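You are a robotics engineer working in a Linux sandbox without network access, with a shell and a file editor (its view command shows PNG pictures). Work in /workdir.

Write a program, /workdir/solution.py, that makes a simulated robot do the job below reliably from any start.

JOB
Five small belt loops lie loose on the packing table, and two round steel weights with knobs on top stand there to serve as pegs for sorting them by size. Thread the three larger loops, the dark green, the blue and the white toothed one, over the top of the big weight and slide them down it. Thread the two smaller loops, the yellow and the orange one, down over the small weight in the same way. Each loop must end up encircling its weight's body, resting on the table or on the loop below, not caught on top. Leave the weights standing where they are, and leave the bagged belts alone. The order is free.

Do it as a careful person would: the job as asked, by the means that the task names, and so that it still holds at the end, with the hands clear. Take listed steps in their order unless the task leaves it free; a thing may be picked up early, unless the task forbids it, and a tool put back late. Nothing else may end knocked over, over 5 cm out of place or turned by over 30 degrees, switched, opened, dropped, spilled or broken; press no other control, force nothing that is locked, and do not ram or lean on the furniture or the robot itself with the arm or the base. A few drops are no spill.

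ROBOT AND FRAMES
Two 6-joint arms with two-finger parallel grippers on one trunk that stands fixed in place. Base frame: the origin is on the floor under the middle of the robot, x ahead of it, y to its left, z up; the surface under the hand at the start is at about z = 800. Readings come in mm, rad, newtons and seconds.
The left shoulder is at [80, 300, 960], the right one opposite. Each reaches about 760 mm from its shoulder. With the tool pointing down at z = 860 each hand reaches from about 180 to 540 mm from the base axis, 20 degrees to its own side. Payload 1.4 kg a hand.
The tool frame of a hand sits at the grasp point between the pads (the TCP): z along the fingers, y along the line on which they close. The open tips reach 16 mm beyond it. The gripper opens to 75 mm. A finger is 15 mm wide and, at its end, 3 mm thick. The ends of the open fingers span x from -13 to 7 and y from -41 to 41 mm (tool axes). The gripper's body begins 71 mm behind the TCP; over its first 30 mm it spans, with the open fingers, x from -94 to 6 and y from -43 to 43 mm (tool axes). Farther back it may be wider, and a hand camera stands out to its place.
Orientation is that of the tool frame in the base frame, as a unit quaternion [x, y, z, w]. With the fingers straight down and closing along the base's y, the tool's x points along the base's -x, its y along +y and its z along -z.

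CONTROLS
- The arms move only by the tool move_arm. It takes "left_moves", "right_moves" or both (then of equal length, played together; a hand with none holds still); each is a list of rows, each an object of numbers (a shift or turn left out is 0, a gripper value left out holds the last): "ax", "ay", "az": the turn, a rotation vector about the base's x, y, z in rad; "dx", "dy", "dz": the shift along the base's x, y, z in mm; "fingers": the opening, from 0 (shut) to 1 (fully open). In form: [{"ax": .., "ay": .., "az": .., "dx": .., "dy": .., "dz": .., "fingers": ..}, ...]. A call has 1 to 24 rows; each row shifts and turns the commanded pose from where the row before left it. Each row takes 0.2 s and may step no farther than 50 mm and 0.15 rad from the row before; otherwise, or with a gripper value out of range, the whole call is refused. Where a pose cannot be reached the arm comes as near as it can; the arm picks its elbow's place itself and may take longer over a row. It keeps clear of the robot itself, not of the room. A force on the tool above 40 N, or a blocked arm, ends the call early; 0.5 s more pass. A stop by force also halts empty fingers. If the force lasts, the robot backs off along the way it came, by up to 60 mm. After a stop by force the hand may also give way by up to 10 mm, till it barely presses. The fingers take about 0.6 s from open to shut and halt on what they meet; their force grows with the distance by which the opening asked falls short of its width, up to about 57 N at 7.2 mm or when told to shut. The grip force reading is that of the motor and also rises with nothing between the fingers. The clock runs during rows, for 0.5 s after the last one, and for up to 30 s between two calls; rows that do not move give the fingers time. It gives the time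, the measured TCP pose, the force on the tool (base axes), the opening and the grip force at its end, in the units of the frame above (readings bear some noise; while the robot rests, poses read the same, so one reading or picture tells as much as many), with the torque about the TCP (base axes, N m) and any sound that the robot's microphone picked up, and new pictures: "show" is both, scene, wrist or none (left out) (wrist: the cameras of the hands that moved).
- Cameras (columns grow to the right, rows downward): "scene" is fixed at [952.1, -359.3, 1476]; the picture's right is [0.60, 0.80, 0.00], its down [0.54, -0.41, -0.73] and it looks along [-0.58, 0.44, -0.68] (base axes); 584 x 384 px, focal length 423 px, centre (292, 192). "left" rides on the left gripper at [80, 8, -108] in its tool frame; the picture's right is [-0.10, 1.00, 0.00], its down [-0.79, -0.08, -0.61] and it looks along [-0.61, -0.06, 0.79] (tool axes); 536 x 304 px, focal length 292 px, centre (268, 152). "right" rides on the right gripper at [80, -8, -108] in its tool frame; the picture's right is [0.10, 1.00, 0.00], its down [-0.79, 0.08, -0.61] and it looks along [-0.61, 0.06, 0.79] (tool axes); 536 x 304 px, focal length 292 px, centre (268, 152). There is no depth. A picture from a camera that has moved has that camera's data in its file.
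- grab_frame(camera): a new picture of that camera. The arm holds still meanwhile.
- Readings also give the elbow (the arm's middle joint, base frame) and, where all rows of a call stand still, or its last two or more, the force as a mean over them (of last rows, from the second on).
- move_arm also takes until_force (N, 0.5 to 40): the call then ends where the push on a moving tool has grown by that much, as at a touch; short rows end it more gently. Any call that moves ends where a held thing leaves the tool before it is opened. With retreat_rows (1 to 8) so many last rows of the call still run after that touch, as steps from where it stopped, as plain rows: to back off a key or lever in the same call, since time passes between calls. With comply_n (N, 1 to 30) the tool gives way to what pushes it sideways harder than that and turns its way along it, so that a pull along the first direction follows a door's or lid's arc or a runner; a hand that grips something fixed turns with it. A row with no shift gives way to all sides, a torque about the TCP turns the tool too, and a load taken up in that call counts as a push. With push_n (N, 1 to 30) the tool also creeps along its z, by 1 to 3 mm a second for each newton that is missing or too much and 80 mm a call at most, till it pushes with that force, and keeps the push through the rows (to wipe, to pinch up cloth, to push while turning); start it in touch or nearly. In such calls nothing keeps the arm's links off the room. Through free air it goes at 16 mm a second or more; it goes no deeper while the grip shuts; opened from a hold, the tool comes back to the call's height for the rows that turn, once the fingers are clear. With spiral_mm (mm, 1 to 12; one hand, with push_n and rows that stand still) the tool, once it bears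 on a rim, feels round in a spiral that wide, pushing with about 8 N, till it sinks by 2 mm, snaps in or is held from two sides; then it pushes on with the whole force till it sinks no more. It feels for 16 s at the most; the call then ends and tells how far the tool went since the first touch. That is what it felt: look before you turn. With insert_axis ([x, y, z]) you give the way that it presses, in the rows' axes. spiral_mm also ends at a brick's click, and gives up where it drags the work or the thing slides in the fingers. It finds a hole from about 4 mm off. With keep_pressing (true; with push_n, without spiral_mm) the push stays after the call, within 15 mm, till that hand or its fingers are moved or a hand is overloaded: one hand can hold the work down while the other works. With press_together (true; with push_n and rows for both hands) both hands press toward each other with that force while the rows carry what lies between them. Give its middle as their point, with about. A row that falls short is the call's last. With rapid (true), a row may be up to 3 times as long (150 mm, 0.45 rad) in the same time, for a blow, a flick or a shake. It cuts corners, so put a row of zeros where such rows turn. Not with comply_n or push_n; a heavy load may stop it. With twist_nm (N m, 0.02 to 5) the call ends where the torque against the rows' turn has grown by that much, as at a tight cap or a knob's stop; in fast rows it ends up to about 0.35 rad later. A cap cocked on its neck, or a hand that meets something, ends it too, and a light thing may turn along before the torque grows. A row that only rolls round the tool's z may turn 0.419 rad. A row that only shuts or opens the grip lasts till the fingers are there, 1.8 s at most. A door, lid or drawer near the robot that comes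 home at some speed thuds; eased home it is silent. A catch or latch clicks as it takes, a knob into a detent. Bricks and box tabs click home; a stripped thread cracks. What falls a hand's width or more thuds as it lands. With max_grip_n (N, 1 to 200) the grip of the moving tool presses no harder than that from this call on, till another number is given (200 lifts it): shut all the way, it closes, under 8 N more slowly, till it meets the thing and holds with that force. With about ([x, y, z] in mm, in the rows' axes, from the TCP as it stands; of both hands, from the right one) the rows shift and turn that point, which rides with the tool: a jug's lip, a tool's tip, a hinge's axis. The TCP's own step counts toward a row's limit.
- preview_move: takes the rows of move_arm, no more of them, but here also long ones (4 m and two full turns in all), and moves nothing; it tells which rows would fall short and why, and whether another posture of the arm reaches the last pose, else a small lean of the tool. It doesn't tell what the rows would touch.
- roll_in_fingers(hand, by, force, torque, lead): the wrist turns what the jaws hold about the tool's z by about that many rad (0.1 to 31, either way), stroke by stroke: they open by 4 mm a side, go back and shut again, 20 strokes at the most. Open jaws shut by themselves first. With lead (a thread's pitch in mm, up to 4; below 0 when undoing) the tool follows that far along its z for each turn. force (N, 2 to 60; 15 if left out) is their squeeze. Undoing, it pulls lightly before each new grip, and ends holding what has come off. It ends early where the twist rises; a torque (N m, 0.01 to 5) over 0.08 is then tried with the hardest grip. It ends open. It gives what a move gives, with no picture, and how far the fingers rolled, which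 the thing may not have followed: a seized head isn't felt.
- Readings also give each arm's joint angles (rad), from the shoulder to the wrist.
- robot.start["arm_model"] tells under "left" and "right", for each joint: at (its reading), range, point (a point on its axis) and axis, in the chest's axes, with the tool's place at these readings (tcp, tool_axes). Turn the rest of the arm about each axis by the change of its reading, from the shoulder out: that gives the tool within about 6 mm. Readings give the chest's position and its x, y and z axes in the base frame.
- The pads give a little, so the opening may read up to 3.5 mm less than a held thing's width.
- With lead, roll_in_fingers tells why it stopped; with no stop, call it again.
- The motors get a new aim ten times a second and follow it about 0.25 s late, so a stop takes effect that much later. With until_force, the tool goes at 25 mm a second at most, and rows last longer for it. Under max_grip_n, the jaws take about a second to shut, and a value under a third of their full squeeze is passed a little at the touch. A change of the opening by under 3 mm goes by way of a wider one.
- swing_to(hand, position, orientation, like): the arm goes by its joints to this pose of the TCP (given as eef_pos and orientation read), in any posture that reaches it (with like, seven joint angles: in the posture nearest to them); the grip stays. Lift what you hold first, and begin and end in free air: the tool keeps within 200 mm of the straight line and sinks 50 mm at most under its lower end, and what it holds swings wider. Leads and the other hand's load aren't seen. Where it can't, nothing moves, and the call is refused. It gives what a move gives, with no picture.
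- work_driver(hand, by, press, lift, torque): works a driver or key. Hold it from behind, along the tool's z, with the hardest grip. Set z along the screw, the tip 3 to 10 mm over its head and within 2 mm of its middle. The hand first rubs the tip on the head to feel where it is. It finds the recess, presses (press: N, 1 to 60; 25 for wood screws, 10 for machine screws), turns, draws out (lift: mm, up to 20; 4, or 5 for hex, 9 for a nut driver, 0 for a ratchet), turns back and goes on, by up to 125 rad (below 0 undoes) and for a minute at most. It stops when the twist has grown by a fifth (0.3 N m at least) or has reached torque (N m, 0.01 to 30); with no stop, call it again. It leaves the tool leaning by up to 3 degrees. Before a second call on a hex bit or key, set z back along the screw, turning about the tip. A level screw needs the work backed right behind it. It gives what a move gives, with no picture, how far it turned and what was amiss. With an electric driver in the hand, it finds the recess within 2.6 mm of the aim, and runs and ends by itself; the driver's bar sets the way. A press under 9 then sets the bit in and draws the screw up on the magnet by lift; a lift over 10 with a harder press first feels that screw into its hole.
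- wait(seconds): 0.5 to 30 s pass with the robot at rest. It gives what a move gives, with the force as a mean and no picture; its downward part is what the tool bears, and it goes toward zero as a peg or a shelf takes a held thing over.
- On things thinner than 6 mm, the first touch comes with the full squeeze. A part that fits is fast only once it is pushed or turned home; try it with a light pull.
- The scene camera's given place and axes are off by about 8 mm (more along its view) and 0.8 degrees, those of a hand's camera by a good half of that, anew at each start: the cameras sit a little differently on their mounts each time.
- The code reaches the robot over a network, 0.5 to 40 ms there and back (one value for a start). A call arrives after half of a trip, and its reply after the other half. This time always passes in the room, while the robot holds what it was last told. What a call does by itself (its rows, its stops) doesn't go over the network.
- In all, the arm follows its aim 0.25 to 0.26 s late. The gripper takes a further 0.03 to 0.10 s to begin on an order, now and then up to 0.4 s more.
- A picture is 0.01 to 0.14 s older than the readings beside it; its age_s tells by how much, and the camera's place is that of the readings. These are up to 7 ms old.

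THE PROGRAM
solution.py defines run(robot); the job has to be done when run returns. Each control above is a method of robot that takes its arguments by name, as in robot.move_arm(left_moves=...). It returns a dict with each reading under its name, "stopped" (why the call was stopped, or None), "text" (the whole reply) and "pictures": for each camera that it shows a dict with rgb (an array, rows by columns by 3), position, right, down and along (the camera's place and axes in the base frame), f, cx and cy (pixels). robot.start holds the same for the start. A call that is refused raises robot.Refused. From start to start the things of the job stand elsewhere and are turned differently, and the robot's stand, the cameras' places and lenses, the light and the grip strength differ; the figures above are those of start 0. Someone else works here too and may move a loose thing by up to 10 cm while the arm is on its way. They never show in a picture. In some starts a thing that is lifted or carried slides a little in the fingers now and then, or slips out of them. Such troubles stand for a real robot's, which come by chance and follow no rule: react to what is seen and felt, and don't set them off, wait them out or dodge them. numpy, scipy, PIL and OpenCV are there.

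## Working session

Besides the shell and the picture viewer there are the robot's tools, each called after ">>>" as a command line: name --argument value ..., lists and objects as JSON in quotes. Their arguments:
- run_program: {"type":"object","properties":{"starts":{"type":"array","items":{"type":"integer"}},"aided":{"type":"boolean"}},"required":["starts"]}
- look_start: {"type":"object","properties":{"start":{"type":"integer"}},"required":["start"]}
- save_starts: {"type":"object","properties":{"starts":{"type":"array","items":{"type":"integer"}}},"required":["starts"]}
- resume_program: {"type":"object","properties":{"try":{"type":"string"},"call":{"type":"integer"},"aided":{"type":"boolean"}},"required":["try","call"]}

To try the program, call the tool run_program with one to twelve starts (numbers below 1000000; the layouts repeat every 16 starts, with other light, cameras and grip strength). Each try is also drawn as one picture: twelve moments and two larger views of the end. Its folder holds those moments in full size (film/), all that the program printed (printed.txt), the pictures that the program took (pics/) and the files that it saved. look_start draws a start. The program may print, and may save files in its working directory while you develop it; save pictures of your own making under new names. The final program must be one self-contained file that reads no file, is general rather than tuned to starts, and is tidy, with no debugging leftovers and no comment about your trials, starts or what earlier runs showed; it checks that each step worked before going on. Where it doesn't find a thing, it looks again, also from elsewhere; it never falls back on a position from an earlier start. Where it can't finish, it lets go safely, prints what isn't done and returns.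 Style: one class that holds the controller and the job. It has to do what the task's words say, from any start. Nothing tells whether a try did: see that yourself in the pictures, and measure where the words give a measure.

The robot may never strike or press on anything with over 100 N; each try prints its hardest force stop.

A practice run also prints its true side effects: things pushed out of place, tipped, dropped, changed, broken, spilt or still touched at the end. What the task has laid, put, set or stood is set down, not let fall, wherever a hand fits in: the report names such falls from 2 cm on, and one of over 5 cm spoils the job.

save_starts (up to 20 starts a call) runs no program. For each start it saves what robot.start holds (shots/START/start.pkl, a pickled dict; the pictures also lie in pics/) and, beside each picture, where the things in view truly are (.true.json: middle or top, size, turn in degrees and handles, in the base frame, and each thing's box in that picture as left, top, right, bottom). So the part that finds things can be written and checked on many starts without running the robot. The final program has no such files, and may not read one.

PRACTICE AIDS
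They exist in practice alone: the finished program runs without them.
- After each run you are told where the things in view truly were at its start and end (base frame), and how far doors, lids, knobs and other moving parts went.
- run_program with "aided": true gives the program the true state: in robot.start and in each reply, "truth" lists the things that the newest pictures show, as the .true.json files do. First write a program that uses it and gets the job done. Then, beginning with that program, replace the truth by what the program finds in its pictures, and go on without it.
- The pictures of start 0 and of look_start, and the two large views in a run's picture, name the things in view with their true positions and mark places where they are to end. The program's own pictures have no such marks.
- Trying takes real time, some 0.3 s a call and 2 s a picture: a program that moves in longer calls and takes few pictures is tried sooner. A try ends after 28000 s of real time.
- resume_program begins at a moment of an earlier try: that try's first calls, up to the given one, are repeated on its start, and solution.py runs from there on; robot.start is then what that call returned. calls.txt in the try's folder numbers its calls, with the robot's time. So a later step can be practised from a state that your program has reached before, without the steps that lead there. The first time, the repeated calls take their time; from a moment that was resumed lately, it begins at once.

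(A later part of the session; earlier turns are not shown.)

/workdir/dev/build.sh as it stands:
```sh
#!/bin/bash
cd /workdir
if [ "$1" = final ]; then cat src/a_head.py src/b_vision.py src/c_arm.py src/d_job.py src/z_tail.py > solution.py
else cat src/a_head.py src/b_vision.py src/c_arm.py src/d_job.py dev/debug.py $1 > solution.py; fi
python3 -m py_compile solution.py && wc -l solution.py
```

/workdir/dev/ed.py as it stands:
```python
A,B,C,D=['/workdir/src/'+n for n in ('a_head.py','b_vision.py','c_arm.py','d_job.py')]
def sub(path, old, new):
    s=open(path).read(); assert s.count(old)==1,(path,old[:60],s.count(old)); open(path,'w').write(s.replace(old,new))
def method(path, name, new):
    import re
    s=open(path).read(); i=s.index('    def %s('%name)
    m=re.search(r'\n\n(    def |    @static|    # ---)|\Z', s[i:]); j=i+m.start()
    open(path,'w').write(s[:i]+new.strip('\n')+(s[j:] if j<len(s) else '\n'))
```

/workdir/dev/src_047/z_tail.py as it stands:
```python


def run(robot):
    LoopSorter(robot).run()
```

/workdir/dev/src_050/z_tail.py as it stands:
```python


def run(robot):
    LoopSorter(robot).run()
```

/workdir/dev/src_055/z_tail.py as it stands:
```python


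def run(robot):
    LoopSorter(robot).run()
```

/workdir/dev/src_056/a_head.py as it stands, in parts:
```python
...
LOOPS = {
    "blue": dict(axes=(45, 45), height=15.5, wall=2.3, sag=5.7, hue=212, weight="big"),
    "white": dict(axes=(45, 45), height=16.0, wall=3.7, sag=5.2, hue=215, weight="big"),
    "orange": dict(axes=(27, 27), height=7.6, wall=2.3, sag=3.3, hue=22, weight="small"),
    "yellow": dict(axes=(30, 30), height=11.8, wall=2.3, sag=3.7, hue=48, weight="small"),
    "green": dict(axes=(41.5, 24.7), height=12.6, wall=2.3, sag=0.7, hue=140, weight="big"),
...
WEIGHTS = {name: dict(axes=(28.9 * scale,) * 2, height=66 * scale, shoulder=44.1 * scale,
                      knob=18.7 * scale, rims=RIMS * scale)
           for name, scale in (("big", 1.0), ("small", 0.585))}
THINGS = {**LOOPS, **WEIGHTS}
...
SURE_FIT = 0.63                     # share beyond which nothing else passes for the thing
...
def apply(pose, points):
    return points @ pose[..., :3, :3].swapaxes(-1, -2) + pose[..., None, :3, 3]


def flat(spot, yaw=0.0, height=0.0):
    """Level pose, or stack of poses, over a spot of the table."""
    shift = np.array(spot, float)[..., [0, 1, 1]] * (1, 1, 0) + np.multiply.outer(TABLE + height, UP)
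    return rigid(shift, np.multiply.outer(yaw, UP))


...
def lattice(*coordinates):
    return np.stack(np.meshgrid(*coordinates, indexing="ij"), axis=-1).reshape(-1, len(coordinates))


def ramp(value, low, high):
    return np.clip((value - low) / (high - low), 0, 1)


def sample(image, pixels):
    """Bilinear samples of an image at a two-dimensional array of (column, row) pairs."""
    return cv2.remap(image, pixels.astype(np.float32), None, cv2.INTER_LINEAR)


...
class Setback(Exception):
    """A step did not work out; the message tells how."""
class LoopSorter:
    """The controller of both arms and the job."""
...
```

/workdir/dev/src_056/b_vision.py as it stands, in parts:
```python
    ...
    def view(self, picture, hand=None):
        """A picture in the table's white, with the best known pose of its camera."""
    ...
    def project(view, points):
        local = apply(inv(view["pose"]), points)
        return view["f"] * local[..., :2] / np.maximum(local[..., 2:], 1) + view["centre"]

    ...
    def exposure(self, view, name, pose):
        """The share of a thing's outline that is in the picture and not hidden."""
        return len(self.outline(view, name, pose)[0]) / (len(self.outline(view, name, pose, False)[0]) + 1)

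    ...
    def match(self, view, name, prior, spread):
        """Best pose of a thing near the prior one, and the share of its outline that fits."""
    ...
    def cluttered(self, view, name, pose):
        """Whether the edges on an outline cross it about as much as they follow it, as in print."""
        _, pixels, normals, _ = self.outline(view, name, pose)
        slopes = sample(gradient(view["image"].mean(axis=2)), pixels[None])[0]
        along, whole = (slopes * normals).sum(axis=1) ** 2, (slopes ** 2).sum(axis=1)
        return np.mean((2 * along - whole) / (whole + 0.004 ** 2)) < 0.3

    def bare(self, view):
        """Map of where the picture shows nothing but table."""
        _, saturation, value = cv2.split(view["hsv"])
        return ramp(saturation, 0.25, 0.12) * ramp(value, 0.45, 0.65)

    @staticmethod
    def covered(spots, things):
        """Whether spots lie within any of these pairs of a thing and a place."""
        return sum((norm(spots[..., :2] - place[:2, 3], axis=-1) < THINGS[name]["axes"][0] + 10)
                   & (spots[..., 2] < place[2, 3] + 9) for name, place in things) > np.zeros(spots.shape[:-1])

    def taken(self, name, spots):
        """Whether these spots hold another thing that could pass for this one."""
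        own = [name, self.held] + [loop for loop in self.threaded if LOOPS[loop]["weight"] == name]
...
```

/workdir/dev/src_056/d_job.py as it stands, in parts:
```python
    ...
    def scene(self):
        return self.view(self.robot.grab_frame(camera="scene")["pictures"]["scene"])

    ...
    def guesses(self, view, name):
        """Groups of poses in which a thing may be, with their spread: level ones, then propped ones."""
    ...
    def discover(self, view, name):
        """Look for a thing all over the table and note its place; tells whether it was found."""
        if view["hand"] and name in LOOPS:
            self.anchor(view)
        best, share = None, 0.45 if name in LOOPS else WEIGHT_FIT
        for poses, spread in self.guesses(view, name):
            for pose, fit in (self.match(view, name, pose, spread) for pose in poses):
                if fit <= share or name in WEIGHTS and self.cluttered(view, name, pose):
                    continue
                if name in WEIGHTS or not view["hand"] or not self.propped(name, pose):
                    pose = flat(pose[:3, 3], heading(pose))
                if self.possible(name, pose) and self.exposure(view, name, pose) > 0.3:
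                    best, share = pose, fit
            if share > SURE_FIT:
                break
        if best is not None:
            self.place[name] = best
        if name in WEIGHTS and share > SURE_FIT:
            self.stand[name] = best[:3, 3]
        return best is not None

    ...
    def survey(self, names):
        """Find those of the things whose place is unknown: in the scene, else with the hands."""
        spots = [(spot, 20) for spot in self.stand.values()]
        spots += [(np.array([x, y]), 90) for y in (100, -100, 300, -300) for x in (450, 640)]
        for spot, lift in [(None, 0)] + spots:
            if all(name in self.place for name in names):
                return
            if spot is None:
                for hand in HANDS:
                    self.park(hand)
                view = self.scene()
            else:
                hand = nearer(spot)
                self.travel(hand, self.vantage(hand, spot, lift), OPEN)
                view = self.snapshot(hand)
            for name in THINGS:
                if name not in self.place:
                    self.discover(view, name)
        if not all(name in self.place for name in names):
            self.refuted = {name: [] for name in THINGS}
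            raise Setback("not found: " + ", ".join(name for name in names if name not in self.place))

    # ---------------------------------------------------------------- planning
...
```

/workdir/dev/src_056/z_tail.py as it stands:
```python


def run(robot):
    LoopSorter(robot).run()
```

View /workdir/runs/057_start519/film.png

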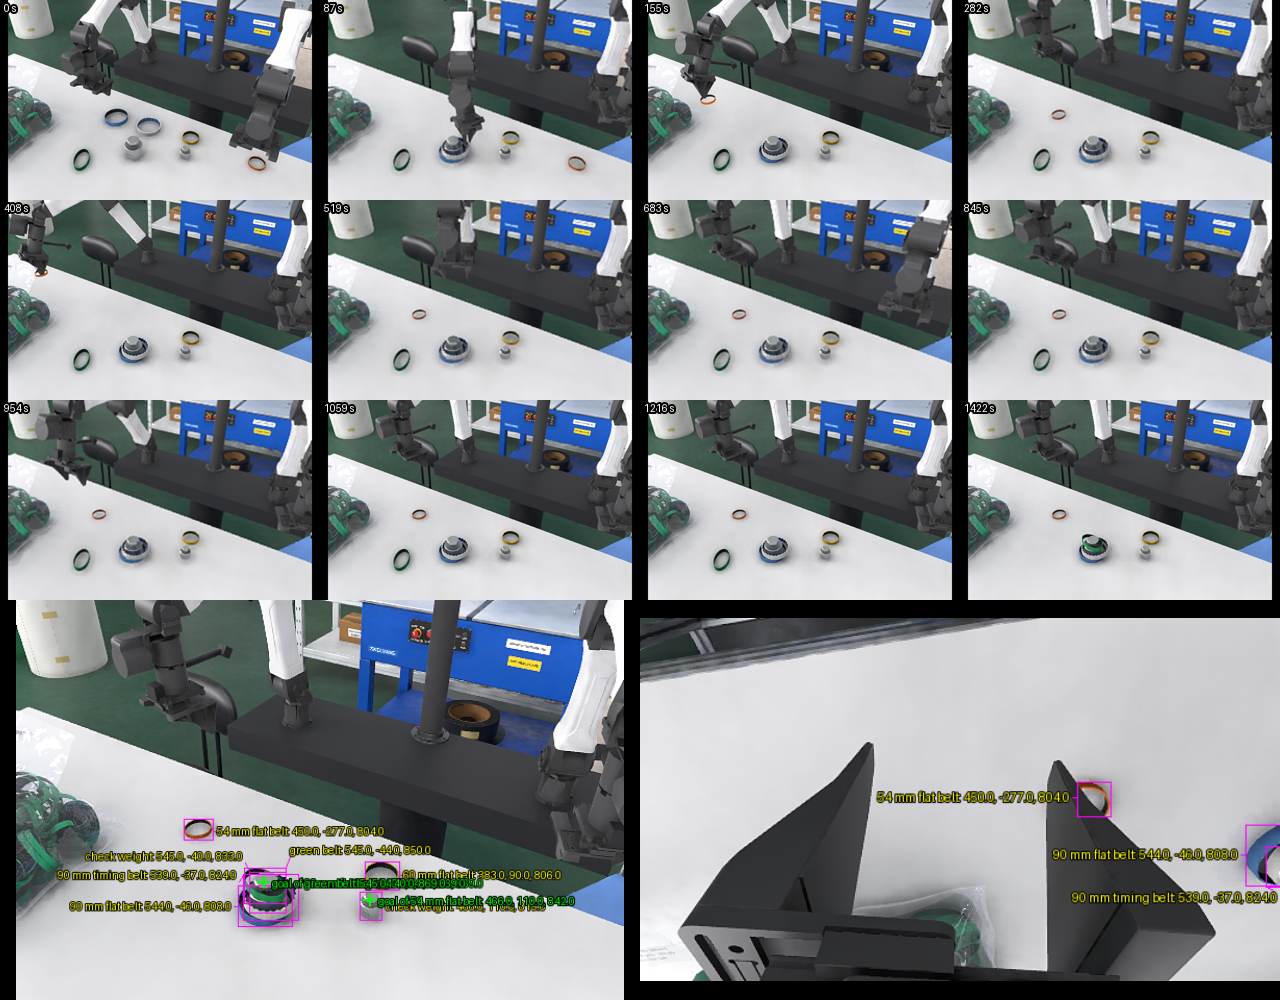

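```bash
cd /workdir; cat > dev/t_519.py <<'E'
import sys,json,glob,time
exec(''.join(open('src/%s.py'%n).read() for n in ('a_head','b_vision','c_arm','d_job')))
def load(p):
    j=json.load(open(p+'.json')); j=j.get('camera',j); j['rgb']=cv2.imread(p+'.png')[...,::-1].copy(); return j
def mk():
    S=LoopSorter.__new__(LoopSorter); S.random=np.random.default_rng(0); S.place={}; S.stand={}; S.refuted={n:[] for n in THINGS}; S.held=None; S.threaded=[]
    return S
if __name__=='__main__':
  for p in sys.argv[1:]:
    S=mk(); v=S.view(load(p))
    for n in THINGS:
        if n in WEIGHTS:
            for poses,spread in S.guesses(v,n):
                for pose in poses:
                    q,f=S.match(v,n,pose,spread)
                    print(n,pose[:2,3],q[:3,3].round(),round(f,3),S.cluttered(v,n,q),round(S.exposure(v,n,q),2))
        S.discover(v,n); print('->',n,S.place[n][:3,3].round() if n in S.place else None)
    print(S.stand)
E
cat runs/057_start519/pics/006_scene.json | head -c 600; echo; timeout 200 python3 dev/t_519.py runs/057_start519/pics/006_scene
```

```text
{"position": [1043.3, 372.4, 1474.2], "right": [-0.5255, 0.8508, 0.0], "down": [0.486, 0.3002, -0.8208], "along": [-0.6983, -0.4313, -0.5713], "f": 527.5, "cx": 292.0, "cy": 192.0, "age_s": 0.033}
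-> blue [ 419. -213.  800.]
-> white [396. -76. 800.]
-> orange [361. 318. 800.]
-> yellow [368.  84. 800.]
-> green [ 648. -171.  800.]
big [ 632. -368.] [ 642. -366.  800.] 0.446 True 1.0
big [ 536. -468.] [ 560. -466.  799.] 0.543 True 1.0
big [536. -40.] [534. -44. 800.] 0.632 False 1.0
big [ 556. -420.] [ 567. -451.  802.] 0.529 True 1.0
big [ 680. -356.] [ 644. -363.  803.] 0.448 True 1.0
big [ 536. -520.] [ 559. -513.  796.] 0.52 True 1.0
big [ 580. -376.] [ 577. -411.  802.] 0.515 True 1.0
big [ 732. -352.] [ 722. -348.  800.] 0.444 True 1.0
big [448. -24.] [455. -38. 802.] 0.34 True 1.0
big [468. 116.] [475. 125. 799.] 0.354 True 1.0
-> big [534. -44. 800.]
small [ 624. -384.] [ 598. -385.  802.] 0.548 True 1.0
small [ 524. -496.] [ 533. -499.  800.] 0.607 True 1.0
small [ 536. -460.] [ 556. -464.  800.] 0.647 False 1.0
small [ 664. -380.] [ 700. -365.  796.] 0.552 True 1.0
small [456. 108.] [451. 105. 797.] 0.712 False 1.0
small [440. -36.] [441. -33. 799.] 0.419 True 1.0
small [ 700. -364.] [ 701. -362.  798.] 0.543 True 1.0
small [ 528. -536.] [ 530. -504.  796.] 0.605 True 1.0
small [ 588. -396.] [ 590. -407.  802.] 0.501 True 1.0
small [ 556. -428.] [ 558. -459.  803.] 0.654 False 1.0
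small [492. -44.] [488. -42. 801.] 0.196 True 0.65
small [556. -12.] [547. -38. 802.] 0.588 False 0.19
small [528. -84.] [525. -80. 800.] 0.05 True 0.41
-> small [ 556. -464.  800.]
{'big': array([533.88930362, -44.17325975, 800.        ]), 'small': array([ 555.62613028, -463.86388582,  800.        ])}
```

View /workdir/runs/057_start519/pics/006_scene.png

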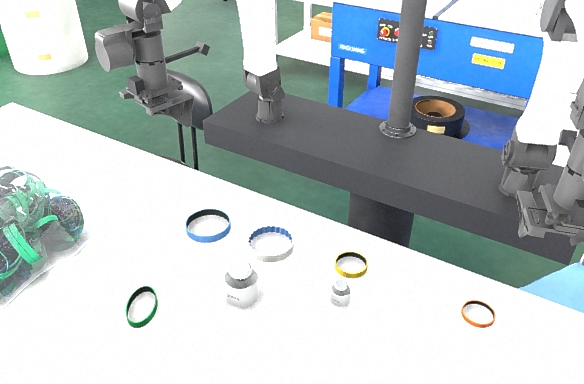

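```bash
cd /workdir; ls shots | wc -l; ls shots/$(ls shots | head -1)/pics; cat > dev/t_sur.py <<'E'
import sys,json,glob,time,os
sys.path.insert(0,'dev')
exec(open('dev/t_519.py').read().split("if __name__")[0])
def plain(S,view):
    contrast = cv2.morphologyEx(view["image"].mean(axis=2), cv2.MORPH_GRADIENT, np.ones((7, 7)))
    return S.bare(view) * ramp(contrast, 0.16, 0.08)
def sur(S,v,name,pose):
    a=np.radians(np.arange(0,360,10)); ring=np.c_[np.cos(a),np.sin(a),0*a]
    pts=apply(pose,np.vstack([ring*(THINGS[name]['axes'][0]+d) for d in (15,30,45,60)]))
    px=S.project(v,pts)[None]
    return sample(plain(S,v),px).sum()/(sample(np.ones_like(v['hsv'][...,0]),px).sum()+1), sample(S.bare(v),px).sum()/(sample(np.ones_like(v['hsv'][...,0]),px).sum()+1)
files=[]
for d in sorted(glob.glob('runs/05[37]_start*')+glob.glob('runs/04[47]_start*')+glob.glob('runs/056_start*')):
    f=sorted(glob.glob(d+'/pics/*scene.png'))
    if len(f)>1: files.append(f[1][:-4])
part=int(sys.argv[1]); t0=time.time()
for p in files[::-1][part::2]:
    S=mk(); v=S.view(load(p)); out=[]
    for n in WEIGHTS:
        res=[]
        for poses,spread in S.guesses(v,n):
            q,f=S.match(v,n,poses[0],spread)
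            if f>0.55 and not S.cluttered(v,n,q): res.append((f,q))
        res.sort(key=lambda r:-r[0])
        if res: S.place[n]=res[0][1]
        out.append(n+' '+' | '.join('(%d,%d) f%.2f p%.2f b%.2f'%(*q[:2,3],f,*sur(S,v,n,q)) for f,q in res))
    print(p[5:17],' ;; '.join(out),flush=True)
    if time.time()-t0>100: break
E
export OMP_NUM_THREADS=1 OPENBLAS_NUM_THREADS=1; (timeout 130 python3 dev/t_sur.py 0 > /tmp/s0 &  timeout 130 python3 dev/t_sur.py 1 > /tmp/s1; wait); cat /tmp/s0 /tmp/s1
```

```text
56
000_left.json
000_left.png
000_left.true.json
000_right.json
000_right.png
000_right.true.json
000_scene.json
000_scene.png
000_scene.true.json
057_start523 big (479,63) f0.75 p0.69 b0.99 | (479,63) f0.75 p0.69 b0.99 | (480,63) f0.75 p0.69 b0.99 | (480,63) f0.75 p0.69 b0.99 ;; small (480,249) f0.80 p0.73 b0.97 | (482,248) f0.79 p0.73 b0.97 | (483,247) f0.79 p0.73 b0.97 | (493,70) f0.57 p0.54 b0.94
057_start521 big (607,-22) f0.72 p0.61 b0.98 | (608,-20) f0.72 p0.61 b0.98 | (608,-20) f0.72 p0.61 b0.98 | (607,-22) f0.72 p0.61 b0.98 | (609,-18) f0.71 p0.61 b0.98 ;; small (609,245) f0.73 p0.86 b0.99
057_start519 big (533,-44) f0.63 p0.88 b0.99 ;; small (450,104) f0.71 p0.86 b0.96 | (558,-459) f0.65 p0.33 b0.62 | (555,-463) f0.65 p0.33 b0.62 | (548,-40) f0.61 p0.75 b0.97
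057_start517 big (578,2) f0.75 p0.67 b0.99 | (578,1) f0.75 p0.67 b0.99 | (579,1) f0.75 p0.68 b0.99 | (578,2) f0.74 p0.67 b0.99 ;; small (573,216) f0.80 p0.75 b0.98 | (574,214) f0.80 p0.75 b0.98 | (590,-9) f0.59 p0.57 b0.94
057_start515 big (552,-84) f0.68 p0.71 b0.98 | (551,-84) f0.68 p0.70 b0.98 | (550,-85) f0.68 p0.70 b0.98 | (551,-84) f0.68 p0.71 b0.98 ;; small (487,166) f0.76 p0.77 b0.99 | (489,166) f0.76 p0.78 b0.99 | (491,166) f0.74 p0.78 b0.99
057_start513 big (570,-8) f0.79 p0.55 b0.91 | (571,-10) f0.79 p0.56 b0.91 | (572,-12) f0.78 p0.56 b0.91 | (574,-15) f0.77 p0.56 b0.91 ;; small (565,141) f0.78 p0.64 b0.95 | (567,137) f0.76 p0.65 b0.95 | (562,-18) f0.63 p0.40 b0.88 | (567,-26) f0.58 p0.43 b0.92
056_start317 big (546,20) f0.71 p0.66 b0.99 | (546,21) f0.71 p0.66 b0.99 | (546,21) f0.71 p0.66 b0.99 | (641,-159) f0.55 p0.77 b0.97 ;; small (569,153) f0.80 p0.68 b0.97 | (570,152) f0.80 p0.68 b0.97 | (569,153) f0.80 p0.68 b0.97
056_start228 big (555,105) f0.75 p0.73 b0.99 | (554,106) f0.75 p0.73 b0.99 | (554,105) f0.75 p0.73 b0.99 | (553,106) f0.74 p0.73 b0.99 ;; small (571,214) f0.79 p0.75 b0.99 | (572,213) f0.79 p0.75 b0.99 | (570,103) f0.57 p0.60 b0.94 | (549,86) f0.57 p0.61 b0.95 | (415,121) f0.55 p0.53 b0.90
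057_start522 big (585,-82) f0.75 p0.50 b0.94 | (584,-80) f0.74 p0.51 b0.94 | (584,-79) f0.74 p0.51 b0.94 | (584,-80) f0.74 p0.51 b0.94 ;; small (592,189) f0.77 p0.71 b0.98 | (591,191) f0.77 p0.71 b0.98 | (593,187) f0.76 p0.72 b0.98 | (612,-93) f0.56 p0.47 b0.90 | (613,-94) f0.55 p0.47 b0.90
057_start520 big (472,-42) f0.75 p0.62 b0.92 | (469,-43) f0.74 p0.62 b0.92 | (470,-43) f0.74 p0.62 b0.92 ;; small (452,205) f0.76 p0.78 b0.98 | (455,205) f0.75 p0.78 b0.98
057_start518 big (624,-90) f0.73 p0.72 b0.99 | (624,-90) f0.73 p0.72 b0.99 | (623,-90) f0.73 p0.72 b0.99 | (623,-90) f0.73 p0.72 b0.99 ;; small (641,124) f0.79 p0.80 b0.99 | (485,3) f0.62 p0.62 b0.94 | (484,3) f0.62 p0.62 b0.94
057_start516 big (539,82) f0.71 p0.71 b0.99 | (539,82) f0.71 p0.71 b0.99 | (538,81) f0.70 p0.71 b0.99 | (537,80) f0.70 p0.71 b0.99 ;; small (559,187) f0.74 p0.81 b0.99 | (558,186) f0.74 p0.80 b0.99
057_start514 big (550,-37) f0.70 p0.66 b0.97 | (550,-36) f0.70 p0.66 b0.97 | (549,-37) f0.70 p0.66 b0.97 | (549,-36) f0.66 p0.66 b0.97 ;; small (487,168) f0.77 p0.86 b0.99
057_start512 big (525,58) f0.71 p0.59 b0.95 | (524,58) f0.71 p0.59 b0.95 | (522,59) f0.69 p0.59 b0.95 | (521,58) f0.68 p0.59 b0.95 ;; small (584,133) f0.75 p0.78 b0.99
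056_start229 big (550,1) f0.71 p0.64 b0.99 | (550,1) f0.70 p0.64 b0.99 | (550,3) f0.70 p0.64 b0.99 ;; small (549,210) f0.71 p0.82 b0.99
056_start227 big (548,-92) f0.75 p0.76 b0.99 | (547,-92) f0.75 p0.75 b0.99 | (547,-92) f0.75 p0.75 b0.99 ;; small (485,156) f0.74 p0.81 b0.99 | (486,156) f0.73 p0.82 b0.99 | (565,-100) f0.56 p0.67 b0.94
056_start145 big (570,2) f0.78 p0.62 b0.90 | (571,1) f0.78 p0.62 b0.91 | (572,0) f0.77 p0.62 b0.91 | (573,-3) f0.76 p0.62 b0.91 ;; small (566,154) f0.72 p0.66 b0.95 | (567,150) f0.71 p0.66 b0.95 | (433,150) f0.56 p0.70 b0.92
```

```bash
cd /workdir; cp -r src dev/src_057; cat > /tmp/e.py <<'E'
exec(open('dev/ed.py').read())
sub(B,'''        return ramp(saturation, 0.25, 0.12) * ramp(value, 0.45, 0.65)

''','''        return ramp(saturation, 0.25, 0.12) * ramp(value, 0.45, 0.65)

    def crowded(self, view, name, pose):
        """Whether much of what surrounds a thing is not bare table, as round a spot on the bag."""
        gap, angle = lattice((25, 40, 55, 70), np.radians(np.arange(0, 360, 10))).T
        rings = (THINGS[name]["axes"][0] + gap)[:, None] * np.c_[np.cos(angle), np.sin(angle), 0 * angle]
        bare, pixels = self.bare(view), self.project(view, apply(pose, rings))[None]
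        return sample(bare, pixels).sum() < 0.78 * sample(np.ones_like(bare), pixels).sum()

''')
sub(D,'''                if name in WEIGHTS or not view["hand"] or not self.propped''','''                if name in WEIGHTS and not view["hand"] and self.crowded(view, name, pose):
                    continue
                if name in WEIGHTS or not view["hand"] or not self.propped''')
sub(D,'''            if share > SURE_FIT:
                break''','''            if name in LOOPS and share > SURE_FIT:
                break''')
sub(D,'''        if not all(name in self.place for name in names):
            self.refuted = {name: [] for name in THINGS}
            raise Setback("not found: " + ", ".join(name for name in names if name not in self.place))
''','''        missing = [name for name in names if name not in self.place]
        for name in missing:    # widen the next search to the whole table, then to the places ruled out
            if self.stand.pop(name, None) is None:
                self.refuted[name] = []
        if missing:
            raise Setback("not found: " + ", ".join(missing))
''')
E
python3 /tmp/e.py; diff -r src dev/src_057; awk 'length>110' src/*.py
cat > dev/t_sur2.py <<'E'
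import sys,json,glob,time,os
exec(open('dev/t_519.py').read().split("if __name__")[0])
def sur(self,view,name,pose):
    gap, angle = lattice((25, 40, 55, 70), np.radians(np.arange(0, 360, 10))).T
    rings = (THINGS[name]["axes"][0] + gap)[:, None] * np.c_[np.cos(angle), np.sin(angle), 0 * angle]
    bare, pixels = self.bare(view), self.project(view, apply(pose, rings))[None]
    return sample(bare, pixels).sum() / sample(np.ones_like(bare), pixels).sum()
if sys.argv[1]=='a':
  for d in sorted(glob.glob('shots/*')):
    S=mk(); v=S.view(load(d+'/pics/000_scene')); T=json.load(open(d+'/pics/000_scene.true.json')); T=T if isinstance(T,list) else T.get('things',T)
    out=[]
    for t in T:
        if 'weight' in t['name']:
            m=t.get('middle',t.get('top')); n='big' if m[2]>826 else 'small'; out.append('%s %.2f'%(n,sur(S,v,n,flat(m))))
    print(d[6:],*out,end=' | ')
else:
  f=sorted(glob.glob('runs/057_start519/pics/*scene.png'))
  for p in [f[1],f[-1]]+sorted(glob.glob('runs/055_start175/pics/*scene.png'))[1:2]:
    S=mk(); v=S.view(load(p[:-4])); print(p)
    for n in WEIGHTS:
        for poses,spread in S.guesses(v,n):
            q,f=S.match(v,n,poses[0],spread)
            if f>0.5: print('  ',n,q[:2,3].round(),round(f,2),S.cluttered(v,n,q),round(sur(S,v,n,q),2))
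        S.discover(v,n); print('->',n,S.place[n][:2,3].round() if n in S.place else None)
E
export OMP_NUM_THREADS=1 OPENBLAS_NUM_THREADS=1; (timeout 100 python3 dev/t_sur2.py a > /tmp/s0 2>&1 &  timeout 100 python3 dev/t_sur2.py b > /tmp/s1 2>&1; wait); cat /tmp/s0; echo; cat /tmp/s1
```

```text
diff -r src/b_vision.py dev/src_057/b_vision.py
275,281d274
<     def crowded(self, view, name, pose):
<         """Whether much of what surrounds a thing is not bare table, as round a spot on the bag."""
<         gap, angle = lattice((25, 40, 55, 70), np.radians(np.arange(0, 360, 10))).T
<         rings = (THINGS[name]["axes"][0] + gap)[:, None] * np.c_[np.cos(angle), np.sin(angle), 0 * angle]
<         bare, pixels = self.bare(view), self.project(view, apply(pose, rings))[None]
<         return sample(bare, pixels).sum() < 0.78 * sample(np.ones_like(bare), pixels).sum()
< 
diff -r src/d_job.py dev/src_057/d_job.py
117,118d116
<                 if name in WEIGHTS and not view["hand"] and self.crowded(view, name, pose):
<                     continue
123c121
<             if name in LOOPS and share > SURE_FIT:
---
>             if share > SURE_FIT:
189,194c187,189
<         missing = [name for name in names if name not in self.place]
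<         for name in missing:    # widen the next search to the whole table, then to the places ruled out
<             if self.stand.pop(name, None) is None:
<                 self.refuted[name] = []
<         if missing:
<             raise Setback("not found: " + ", ".join(missing))
---
>         if not all(name in self.place for name in names):
>             self.refuted = {name: [] for name in THINGS}
>             raise Setback("not found: " + ", ".join(name for name in names if name not in self.place))
Traceback (most recent call last):
  File "/workdir/dev/t_sur2.py", line 14, in <module>
    m=t.get('middle',t.get('top')); n='big' if m[2]>826 else 'small'; out.append('%s %.2f'%(n,sur(S,v,n,flat(m))))
                                               ~^^^
TypeError: 'NoneType' object is not subscriptable

runs/057_start519/pics/006_scene.png
   big [ 559. -467.] 0.54 True 0.64
   big [534. -44.] 0.63 False 1.0
   big [ 567. -451.] 0.53 True 0.66
   big [ 552. -495.] 0.53 True 0.6
   big [ 577. -412.] 0.51 True 0.76
-> big [534. -44.]
   small [ 533. -499.] 0.6 True 0.61
   small [ 556. -464.] 0.65 False 0.64
   small [ 700. -365.] 0.55 True 0.84
   small [ 442. -227.] 0.54 True 0.87
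   small [451. 105.] 0.71 False 0.96
   small [ 701. -362.] 0.55 True 0.84
   small [ 529. -505.] 0.6 True 0.61
   small [ 402. -191.] 0.55 True 0.84
   small [ 582. -409.] 0.51 True 0.77
   small [ 550. -457.] 0.64 True 0.68
   small [379. 104.] 0.55 True 0.94
   small [ 638. -167.] 0.52 True 0.93
   small [547. -38.] 0.59 False 0.99
-> small [451. 105.]
runs/057_start519/pics/739_scene.png
   big [536. -43.] 0.66 False 0.96
   big [ 559. -474.] 0.53 True 0.65
   big [ 568. -456.] 0.56 True 0.67
   big [ 557. -532.] 0.52 True 0.54
   big [544. -23.] 0.57 False 0.93
   big [535. -43.] 0.65 False 0.96
   big [ 583. -430.] 0.54 True 0.7
   big [533. -43.] 0.67 False 0.96
   big [538. -41.] 0.67 False 0.96
-> big [536. -42.]
   small [ 531. -511.] 0.57 True 0.6
   small [501. -33.] 0.67 True 0.89
   small [ 543. -477.] 0.61 True 0.68
   small [545. -59.] 0.61 False 0.9
   small [ 535. -541.] 0.57 True 0.57
   small [534.  -8.] 0.52 False 0.87
   small [451. 105.] 0.71 False 0.96
   small [ 550. -455.] 0.59 True 0.75
   small [379. 103.] 0.51 True 0.94
   small [ 701. -365.] 0.52 True 0.85
   small [ 638. -166.] 0.51 True 0.93
   small [ 434. -277.] 0.53 True 0.97
   small [ 571. -420.] 0.61 True 0.8
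   small [547. -57.] 0.61 False 0.9
-> small [450. 105.]
runs/055_start175/pics/006_scene.png
   big [573.  50.] 0.72 False 1.0
   big [ 712. -127.] 0.53 False 0.99
   big [511. 220.] 0.53 False 0.97
   big [475.  13.] 0.54 False 0.96
   big [475.  12.] 0.53 False 0.96
   big [414. 117.] 0.51 False 0.9
   big [ 471. -122.] 0.5 False 0.95
   big [433. 246.] 0.5 False 0.97
   big [572.  50.] 0.72 False 1.0
   big [473.  14.] 0.55 False 0.97
   big [572.  50.] 0.72 False 1.0
   big [ 471. -121.] 0.51 False 0.95
   big [476.  12.] 0.54 False 0.96
   big [602.  30.] 0.52 False 1.0
   big [ 713. -122.] 0.56 False 0.98
   big [ 625. -510.] 0.54 True 0.47
   big [606.  38.] 0.53 False 1.0
   big [604.  50.] 0.55 False 1.0
   big [ 713. -126.] 0.53 False 0.99
-> big [573.  50.]
   small [486. 236.] 0.78 False 0.97
   small [ 714. -126.] 0.54 False 0.98
   small [ 714. -110.] 0.55 True 0.97
   small [607.  40.] 0.54 True 0.97
   small [463.  50.] 0.58 True 0.95
   small [444. -23.] 0.53 True 0.93
   small [441. -89.] 0.51 True 0.91
   small [407. 119.] 0.59 False 0.91
   small [586.  72.] 0.54 False 0.99
   small [451. -86.] 0.53 True 0.9
   small [595.  19.] 0.57 True 0.97
   small [416. 250.] 0.53 True 0.98
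   small [463.  50.] 0.59 True 0.95
   small [461.  51.] 0.59 True 0.95
   small [439.  56.] 0.62 True 0.93
   small [443. -89.] 0.51 True 0.91
   small [ 606. -528.] 0.59 True 0.57
   small [407. 118.] 0.59 False 0.91
   small [485. 237.] 0.79 False 0.97
   small [483. -14.] 0.53 True 0.97
   small [ 635. -543.] 0.62 True 0.43
   small [ 714. -127.] 0.54 False 0.98
   small [ 480. -151.] 0.55 True 0.94
   small [452. -86.] 0.54 True 0.9
   small [487. 236.] 0.78 False 0.97
   small [474.  52.] 0.55 True 0.94
   small [ 714. -126.] 0.54 False 0.98
   small [794. 318.] 0.68 True 1.0
   small [ 612. -480.] 0.63 True 0.47
   small [735. 363.] 0.5 True 1.0
   small [738. 296.] 0.68 True 1.0
-> small [484. 238.]
```

```bash
cd /workdir; dev/build.sh final; cp solution.py dev/solution_058.py; cp -r src dev/src_058; python3 -m pyflakes solution.py 2>/dev/null
```

```text
1189 solution.py
```

>>> run_program --starts '[519,524,525,526,527,528,529,530,531,532,533,535]'

```text
start 519: the program ran to its end; ended at 241 s after 157 calls; force stops 0; side effects: none; picture: runs/058_start519/film.png
truly, at the start (base frame, mm): 60 mm flat belt middle [383.0, 90.0, 806.0], turned -113.0 degrees; check weight middle [466.0, 110.0, 819.0], turned 90.0 degrees; 54 mm flat belt middle [377.0, 322.0, 804.0], turned -71.0 degrees; 90 mm timing belt middle [412.0, -68.0, 808.0], turned 127.0 degrees; check weight middle [545.0, -40.0, 833.0], turned 98.0 degrees; 90 mm flat belt middle [432.0, -205.0, 808.0], turned 87.0 degrees; green belt middle [658.0, -166.0, 806.0], turned -148.0 degrees; packing list middle [740.0, 280.0, 800.0], its own corners [[686.0, 163.0, 800.0], [868.0, 268.0, 801.0], [794.0, 397.0, 800.0], [612.0, 292.0, 800.0]], 100% lying open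; bag of belts middle [701.0, -562.0, 890.0], turned 93.0 degrees
truly, at the end (base frame, mm): 60 mm flat belt middle [462.0, 106.0, 814.0], turned -121.0 degrees; check weight middle [465.0, 112.0, 819.0], turned 90.0 degrees; 54 mm flat belt middle [462.0, 109.0, 804.0], turned -125.0 degrees; 90 mm timing belt middle [540.0, -36.0, 824.0], turned 129.0 degrees; check weight middle [545.0, -40.0, 833.0], turned 99.0 degrees; 90 mm flat belt middle [543.0, -47.0, 808.0], turned 82.0 degrees; green belt middle [546.0, -40.0, 850.0], turned -97.0 degrees
Done: the blue loop lies round the body of the big weight.
Done: the white loop lies round the body of the big weight.
Done: the orange loop lies round the body of the small weight.
Done: the yellow loop lies round the body of the small weight.
Not done in full: the green loop lies round the neck of the big weight, on its shoulder. Its hole is narrower than the body.

start 524: the program ran to its end; ended at 258 s after 157 calls; force stops 0; side effects: none; picture: runs/058_start524/film.png
truly, at the start (base frame, mm): 60 mm flat belt middle [406.0, 80.0, 806.0], turned -41.0 degrees; check weight middle [532.0, 142.0, 819.0], turned 9.0 degrees; 54 mm flat belt middle [471.0, 231.0, 804.0], turned 46.0 degrees; 90 mm timing belt middle [379.0, -34.0, 808.0], turned -73.0 degrees; check weight middle [527.0, 33.0, 833.0], turned 150.0 degrees; 90 mm flat belt middle [459.0, -182.0, 808.0], turned 23.0 degrees; green belt middle [602.0, -149.0, 806.0], turned 97.0 degrees; packing list middle [740.0, 280.0, 800.0], its own corners [[686.0, 163.0, 800.0], [868.0, 268.0, 801.0], [794.0, 397.0, 800.0], [612.0, 292.0, 800.0]], 100% lying open; bag of belts middle [701.0, -562.0, 890.0], turned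 93.0 degrees; roll of clear tape middle [640.0, 660.0, 830.0], turned 90.0 degrees
truly, at the end (base frame, mm): 60 mm flat belt middle [531.0, 140.0, 814.0], turned -17.0 degrees; check weight middle [534.0, 145.0, 819.0], turned 11.0 degrees; 54 mm flat belt middle [533.0, 141.0, 804.0], turned 24.0 degrees; 90 mm timing belt middle [528.0, 27.0, 824.0], turned -87.0 degrees; check weight middle [527.0, 33.0, 833.0], turned 150.0 degrees; 90 mm flat belt middle [529.0, 26.0, 808.0], turned 17.0 degrees; green belt middle [526.0, 36.0, 850.0], turned 108.0 degrees; roll of clear tape middle [640.0, 660.0, 830.0], turned 90.0 degrees
Done: the blue loop lies round the body of the big weight.
Done: the white loop lies round the body of the big weight.
Done: the orange loop lies round the body of the small weight.
Done: the yellow loop lies round the body of the small weight.
Not done in full: the green loop lies round the neck of the big weight, on its shoulder. Its hole is narrower than the body.

start 525: the program ran to its end; ended at 263 s after 165 calls; force stops 0; side effects: none; picture: runs/058_start525/film.png
truly, at the start (base frame, mm): 60 mm flat belt middle [486.0, 117.0, 806.0], turned 104.0 degrees; check weight middle [572.0, 146.0, 819.0], turned 63.0 degrees; 54 mm flat belt middle [391.0, 205.0, 804.0], turned 33.0 degrees; 90 mm timing belt middle [431.0, -48.0, 808.0], turned 160.0 degrees; check weight middle [549.0, 15.0, 833.0], turned -64.0 degrees; 90 mm flat belt middle [450.0, -160.0, 808.0], turned 90.0 degrees; green belt middle [624.0, -162.0, 806.0], turned 27.0 degrees; packing list middle [790.0, 330.0, 800.0], its own corners [[736.0, 213.0, 800.0], [918.0, 318.0, 801.0], [844.0, 447.0, 800.0], [662.0,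 342.0, 800.0]], 100% lying open; bag of belts middle [751.0, -512.0, 890.0], turned 93.0 degrees
truly, at the end (base frame, mm): 60 mm flat belt middle [572.0, 149.0, 814.0], turned 123.0 degrees; check weight middle [572.0, 142.0, 819.0], turned 63.0 degrees; 54 mm flat belt middle [573.0, 145.0, 804.0], turned 53.0 degrees; 90 mm timing belt middle [550.0, 9.0, 824.0], turned 143.0 degrees; check weight middle [549.0, 15.0, 833.0], turned -64.0 degrees; 90 mm flat belt middle [550.0, 7.0, 808.0], turned 93.0 degrees; green belt middle [550.0, 11.0, 850.0], turned 93.0 degrees
Setback: the green loop is not under the hand.
Done: the blue loop lies round the body of the big weight.
Done: the white loop lies round the body of the big weight.
Done: the orange loop lies round the body of the small weight.
Done: the yellow loop lies round the body of the small weight.
Not done in full: the green loop lies round the neck of the big weight, on its shoulder. Its hole is narrower than the body.

start 526: the program ran to its end; ended at 249 s after 158 calls; force stops 0; side effects: none; picture: runs/058_start526/film.png
truly, at the start (base frame, mm): 60 mm flat belt middle [489.0, 103.0, 806.0], turned 173.0 degrees; check weight middle [580.0, 147.0, 819.0], turned -154.0 degrees; 54 mm flat belt middle [405.0, 198.0, 804.0], turned -142.0 degrees; 90 mm timing belt middle [475.0, -24.0, 808.0], turned -29.0 degrees; check weight middle [597.0, 7.0, 833.0], turned 95.0 degrees; 90 mm flat belt middle [397.0, -179.0, 808.0], turned -74.0 degrees; green belt middle [620.0, -173.0, 806.0], turned 68.0 degrees; packing list middle [790.0, 280.0, 800.0], its own corners [[736.0, 163.0, 800.0], [918.0, 268.0, 801.0], [844.0, 397.0, 800.0], [662.0, 292.0, 800.0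]], 100% lying open
truly, at the end (base frame, mm): 60 mm flat belt middle [579.0, 151.0, 814.0], turned 153.0 degrees; check weight middle [582.0, 152.0, 819.0], turned -155.0 degrees; 54 mm flat belt middle [580.0, 150.0, 804.0], turned -138.0 degrees; 90 mm timing belt middle [593.0, 7.0, 824.0], turned -20.0 degrees; check weight middle [597.0, 7.0, 833.0], turned 95.0 degrees; 90 mm flat belt middle [600.0, 0.0, 808.0], turned -52.0 degrees; green belt middle [597.0, 4.0, 850.0], turned 70.0 degrees
Done: the blue loop lies round the body of the big weight.
Done: the white loop lies round the body of the big weight.
Done: the orange loop lies round the body of the small weight.
Done: the yellow loop lies round the body of the small weight.
Not done in full: the green loop lies round the neck of the big weight, on its shoulder. Its hole is narrower than the body.

start 527: the program ran to its end; ended at 244 s after 157 calls; force stops 0; side effects: none; picture: runs/058_start527/film.png
truly, at the start (base frame, mm): 60 mm flat belt middle [388.0, 111.0, 806.0], turned -130.0 degrees; check weight middle [490.0, 223.0, 819.0], turned 2.0 degrees; 54 mm flat belt middle [415.0, 240.0, 804.0], turned 99.0 degrees; 90 mm timing belt middle [444.0, 7.0, 808.0], turned -166.0 degrees; check weight middle [574.0, 38.0, 833.0], turned 135.0 degrees; 90 mm flat belt middle [439.0, -139.0, 808.0], turned 169.0 degrees; green belt middle [702.0, -144.0, 806.0], turned 62.0 degrees; packing list middle [790.0, 330.0, 800.0], its own corners [[736.0, 213.0, 800.0], [918.0, 318.0, 801.0], [844.0, 447.0, 800.0], [662.0, 342.0, 800.0]], 100% lying open; bag of belts middle [751.0, -512.0, 890.0], turned 93.0 degrees
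truly, at the end (base frame, mm): 60 mm flat belt middle [492.0, 232.0, 814.0], turned -104.0 degrees; check weight middle [491.0, 226.0, 819.0], turned 2.0 degrees; 54 mm flat belt middle [491.0, 223.0, 804.0], turned 100.0 degrees; 90 mm timing belt middle [570.0, 37.0, 824.0], turned -161.0 degrees; check weight middle [574.0, 38.0, 833.0], turned 135.0 degrees; 90 mm flat belt middle [572.0, 44.0, 808.0], turned -160.0 degrees; green belt middle [575.0, 38.0, 850.0], turned 86.0 degrees
Done: the blue loop lies round the body of the big weight.
Done: the white loop lies round the body of the big weight.
Done: the orange loop lies round the body of the small weight.
Done: the yellow loop lies round the body of the small weight.
Not done in full: the green loop lies round the neck of the big weight, on its shoulder. Its hole is narrower than the body.

start 528: the program ran to its end; ended at 273 s after 167 calls; force stops 0; side effects: none; picture: runs/058_start528/film.png
truly, at the start (base frame, mm): 60 mm flat belt middle [412.0, 70.0, 806.0], turned -34.0 degrees; check weight middle [592.0, 124.0, 819.0], turned -86.0 degrees; 54 mm flat belt middle [496.0, 207.0, 804.0], turned 77.0 degrees; 90 mm timing belt middle [438.0, -44.0, 808.0], turned 93.0 degrees; check weight middle [528.0, 51.0, 833.0], turned 10.0 degrees; 90 mm flat belt middle [429.0, -193.0, 808.0], turned -157.0 degrees; green belt middle [611.0, -147.0, 806.0], turned 49.0 degrees; packing list middle [790.0, 280.0, 800.0], its own corners [[736.0, 163.0, 800.0], [918.0, 268.0, 801.0], [844.0, 397.0, 800.0], [662.0, 292.0, 800.0]], 100% lying open
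truly, at the end (base frame, mm): 60 mm flat belt middle [592.0, 124.0, 813.0], turned -1.0 degrees; check weight middle [592.0, 119.0, 819.0], turned -86.0 degrees; 54 mm flat belt middle [590.0, 118.0, 804.0], turned 111.0 degrees; 90 mm timing belt middle [523.0, 50.0, 824.0], turned 97.0 degrees; check weight middle [529.0, 52.0, 833.0], turned 11.0 degrees; 90 mm flat belt middle [521.0, 52.0, 808.0], turned -131.0 degrees; green belt middle [527.0, 46.0, 850.0], turned 77.0 degrees
Setback: the orange loop is not under the hand.
Done: the blue loop lies round the body of the big weight.
Done: the white loop lies round the body of the big weight.
Done: the orange loop lies round the body of the small weight.
Done: the yellow loop lies round the body of the small weight.
Not done in full: the green loop lies round the neck of the big weight, on its shoulder. Its hole is narrower than the body.

start 529: the program ran to its end; ended at 281 s after 175 calls; force stops 0; side effects: none; picture: runs/058_start529/film.png
truly, at the start (base frame, mm): 60 mm flat belt middle [421.0, 39.0, 806.0], turned -113.0 degrees; check weight middle [570.0, 154.0, 819.0], turned 45.0 degrees; 54 mm flat belt middle [417.0, 187.0, 804.0], turned -151.0 degrees; 90 mm timing belt middle [481.0, -84.0, 808.0], turned 81.0 degrees; check weight middle [575.0, 0.0, 833.0], turned -15.0 degrees; 90 mm flat belt middle [454.0, -203.0, 808.0], turned 110.0 degrees; green belt middle [699.0, -123.0, 806.0], turned 17.0 degrees; packing list middle [790.0, 280.0, 800.0], its own corners [[736.0, 163.0, 800.0], [918.0, 268.0, 801.0], [844.0, 397.0, 800.0], [662.0, 292.0, 800.0]], 100% lying open
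truly, at the end (base frame, mm): 60 mm flat belt middle [572.0, 151.0, 813.0], turned -80.0 degrees; check weight middle [571.0, 156.0, 819.0], turned 46.0 degrees; 54 mm flat belt middle [568.0, 154.0, 804.0], turned -140.0 degrees; 90 mm timing belt middle [574.0, -6.0, 824.0], turned 81.0 degrees; check weight middle [575.0, 0.0, 833.0], turned -15.0 degrees; 90 mm flat belt middle [576.0, -7.0, 808.0], turned 143.0 degrees; green belt middle [578.0, -1.0, 850.0], turned -40.0 degrees
Done: the blue loop lies round the body of the big weight.
Done: the white loop lies round the body of the big weight.
Done: the orange loop lies round the body of the small weight.
Done: the yellow loop lies round the body of the small weight.
Not done in full: the green loop lies round the neck of the big weight, on its shoulder. Its hole is narrower than the body.

start 530: the program ran to its end; ended at 247 s after 157 calls; force stops 0; side effects: none; picture: runs/058_start530/film.png
truly, at the start (base frame, mm): 60 mm flat belt middle [427.0, 34.0, 806.0], turned 92.0 degrees; check weight middle [504.0, 163.0, 819.0], turned -102.0 degrees; 54 mm flat belt middle [396.0, 230.0, 804.0], turned -111.0 degrees; 90 mm timing belt middle [444.0, -66.0, 808.0], turned 154.0 degrees; check weight middle [565.0, -44.0, 833.0], turned -178.0 degrees; 90 mm flat belt middle [414.0, -203.0, 808.0], turned -35.0 degrees; green belt middle [566.0, -146.0, 806.0], turned 33.0 degrees; packing list middle [790.0, 280.0, 800.0], its own corners [[736.0, 163.0, 800.0], [918.0, 268.0, 801.0], [844.0, 397.0, 800.0], [662.0, 292.0, 800.0]], 100% lying open
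truly, at the end (base frame, mm): 60 mm flat belt middle [505.0, 175.0, 814.0], turned 130.0 degrees; check weight middle [503.0, 168.0, 819.0], turned -99.0 degrees; 54 mm flat belt middle [505.0, 172.0, 804.0], turned -119.0 degrees; 90 mm timing belt middle [561.0, -40.0, 824.0], turned 157.0 degrees; check weight middle [565.0, -44.0, 833.0], turned -178.0 degrees; 90 mm flat belt middle [558.0, -42.0, 808.0], turned -22.0 degrees; green belt middle [566.0, -45.0, 850.0], turned 80.0 degrees
Done: the blue loop lies round the body of the big weight.
Done: the white loop lies round the body of the big weight.
Done: the orange loop lies round the body of the small weight.
Done: the yellow loop lies round the body of the small weight.
Not done in full: the green loop lies round the neck of the big weight, on its shoulder. Its hole is narrower than the body.

start 531: the program ran to its end; ended at 237 s after 154 calls; force stops 0; side effects: none; picture: runs/058_start531/film.png
truly, at the start (base frame, mm): 60 mm flat belt middle [376.0, 67.0, 806.0], turned 85.0 degrees; check weight middle [487.0, 179.0, 819.0], turned -52.0 degrees; 54 mm flat belt middle [354.0, 241.0, 804.0], turned -20.0 degrees; 90 mm timing belt middle [408.0, -72.0, 808.0], turned -27.0 degrees; check weight middle [544.0, -75.0, 833.0], turned 95.0 degrees; 90 mm flat belt middle [432.0, -201.0, 808.0], turned -35.0 degrees; green belt middle [594.0, -248.0, 806.0], turned -85.0 degrees; packing list middle [740.0, 280.0, 800.0], its own corners [[686.0, 163.0, 800.0], [868.0, 268.0, 801.0], [794.0, 397.0, 800.0], [612.0, 292.0, 800.0]], 100% lying open; bag of belts middle [701.0, -562.0, 890.0], turned 93.0 degrees
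truly, at the end (base frame, mm): 60 mm flat belt middle [486.0, 184.0, 814.0], turned 121.0 degrees; check weight middle [486.0, 177.0, 819.0], turned -51.0 degrees; 54 mm flat belt middle [485.0, 180.0, 804.0], turned -21.0 degrees; 90 mm timing belt middle [545.0, -81.0, 824.0], turned -51.0 degrees; check weight middle [544.0, -75.0, 833.0], turned 95.0 degrees; 90 mm flat belt middle [544.0, -82.0, 808.0], turned -43.0 degrees; green belt middle [545.0, -76.0, 850.0], turned -53.0 degrees
Done: the blue loop lies round the body of the big weight.
Done: the white loop lies round the body of the big weight.
Done: the orange loop lies round the body of the small weight.
Done: the yellow loop lies round the body of the small weight.
Not done in full: the green loop lies round the neck of the big weight, on its shoulder. Its hole is narrower than the body.

start 532: the program ran to its end; ended at 252 s after 154 calls; force stops 0; side effects: none; picture: runs/058_start532/film.png
truly, at the start (base frame, mm): 60 mm flat belt middle [391.0, 122.0, 806.0], turned -33.0 degrees; check weight middle [575.0, 204.0, 819.0], turned -29.0 degrees; 54 mm flat belt middle [449.0, 365.0, 804.0], turned -152.0 degrees; 90 mm timing belt middle [422.0, 14.0, 808.0], turned -71.0 degrees; check weight middle [553.0, 99.0, 833.0], turned 131.0 degrees; 90 mm flat belt middle [418.0, -128.0, 808.0], turned -91.0 degrees; green belt middle [624.0, -116.0, 806.0], turned -7.0 degrees; packing list middle [790.0, 330.0, 800.0], its own corners [[736.0, 213.0, 800.0], [918.0, 318.0, 801.0], [844.0, 447.0, 800.0], [662.0, 342.0, 800.0]], 100% lying open; bag of belts middle [751.0, -512.0, 890.0], turned 93.0 degrees
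truly, at the end (base frame, mm): 60 mm flat belt middle [572.0, 196.0, 813.0], turned -18.0 degrees; check weight middle [574.0, 200.0, 819.0], turned -30.0 degrees; 54 mm flat belt middle [574.0, 201.0, 804.0], turned 173.0 degrees; 90 mm timing belt middle [550.0, 105.0, 824.0], turned -58.0 degrees; check weight middle [553.0, 99.0, 833.0], turned 131.0 degrees; 90 mm flat belt middle [550.0, 106.0, 808.0], turned -58.0 degrees; green belt middle [553.0, 101.0, 850.0], turned 1.0 degrees
Done: the blue loop lies round the body of the big weight.
Done: the white loop lies round the body of the big weight.
Done: the orange loop lies round the body of the small weight.
Done: the yellow loop lies round the body of the small weight.
Not done in full: the green loop lies round the neck of the big weight, on its shoulder. Its hole is narrower than the body.

start 533: the program ran to its end; ended at 248 s after 153 calls; force stops 0; side effects: none; picture: runs/058_start533/film.png
truly, at the start (base frame, mm): 60 mm flat belt middle [463.0, 91.0, 806.0], turned 177.0 degrees; check weight middle [564.0, 226.0, 819.0], turned -21.0 degrees; 54 mm flat belt middle [498.0, 348.0, 804.0], turned -107.0 degrees; 90 mm timing belt middle [446.0, -28.0, 808.0], turned 41.0 degrees; check weight middle [567.0, 16.0, 833.0], turned -90.0 degrees; 90 mm flat belt middle [470.0, -159.0, 808.0], turned 30.0 degrees; green belt middle [630.0, -181.0, 806.0], turned -83.0 degrees
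truly, at the end (base frame, mm): 60 mm flat belt middle [562.0, 225.0, 814.0], turned -174.0 degrees; check weight middle [565.0, 220.0, 819.0], turned -21.0 degrees; 54 mm flat belt middle [563.0, 223.0, 804.0], turned -116.0 degrees; 90 mm timing belt middle [567.0, 12.0, 824.0], turned 28.0 degrees; check weight middle [567.0, 16.0, 833.0], turned -90.0 degrees; 90 mm flat belt middle [560.0, 18.0, 808.0], turned 48.0 degrees; green belt middle [567.0, 16.0, 850.0], turned -79.0 degrees
Done: the blue loop lies round the body of the big weight.
Done: the white loop lies round the body of the big weight.
Done: the orange loop lies round the body of the small weight.
Done: the yellow loop lies round the body of the small weight.
Not done in full: the green loop lies round the neck of the big weight, on its shoulder. Its hole is narrower than the body.

start 535: the program ran to its end; ended at 253 s after 149 calls; force stops 0; side effects: none; picture: runs/058_start535/film.png
truly, at the start (base frame, mm): 60 mm flat belt middle [383.0, 90.0, 806.0], turned -113.0 degrees; check weight middle [466.0, 110.0, 819.0], turned 90.0 degrees; 54 mm flat belt middle [377.0, 322.0, 804.0], turned -71.0 degrees; 90 mm timing belt middle [412.0, -68.0, 808.0], turned 127.0 degrees; check weight middle [545.0, -40.0, 833.0], turned 98.0 degrees; 90 mm flat belt middle [432.0, -205.0, 808.0], turned 87.0 degrees; green belt middle [658.0, -166.0, 806.0], turned -148.0 degrees; packing list middle [740.0, 280.0, 800.0], its own corners [[686.0, 163.0, 800.0], [868.0, 268.0, 801.0], [794.0, 397.0, 800.0], [612.0, 292.0, 800.0]], 100% lying open; bag of belts middle [701.0, -562.0, 890.0], turned 93.0 degrees; roll of clear tape middle [640.0, 660.0, 830.0], turned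 90.0 degrees
truly, at the end (base frame, mm): 60 mm flat belt middle [461.0, 108.0, 806.0], turned -131.0 degrees; check weight middle [466.0, 110.0, 819.0], turned 91.0 degrees; 54 mm flat belt middle [464.0, 113.0, 816.0], turned -40.0 degrees; 90 mm timing belt middle [538.0, -40.0, 824.0], turned 131.0 degrees; check weight middle [545.0, -40.0, 833.0], turned 98.0 degrees; 90 mm flat belt middle [537.0, -39.0, 808.0], turned 112.0 degrees; green belt middle [544.0, -42.0, 850.0], turned -93.0 degrees; roll of clear tape middle [640.0, 660.0, 830.0], turned 90.0 degrees
Done: the blue loop lies round the body of the big weight.
Done: the white loop lies round the body of the big weight.
Done: the orange loop lies round the body of the small weight.
Done: the yellow loop lies round the body of the small weight.
Not done in full: the green loop lies round the neck of the big weight, on its shoulder. Its hole is narrower than the body.
```

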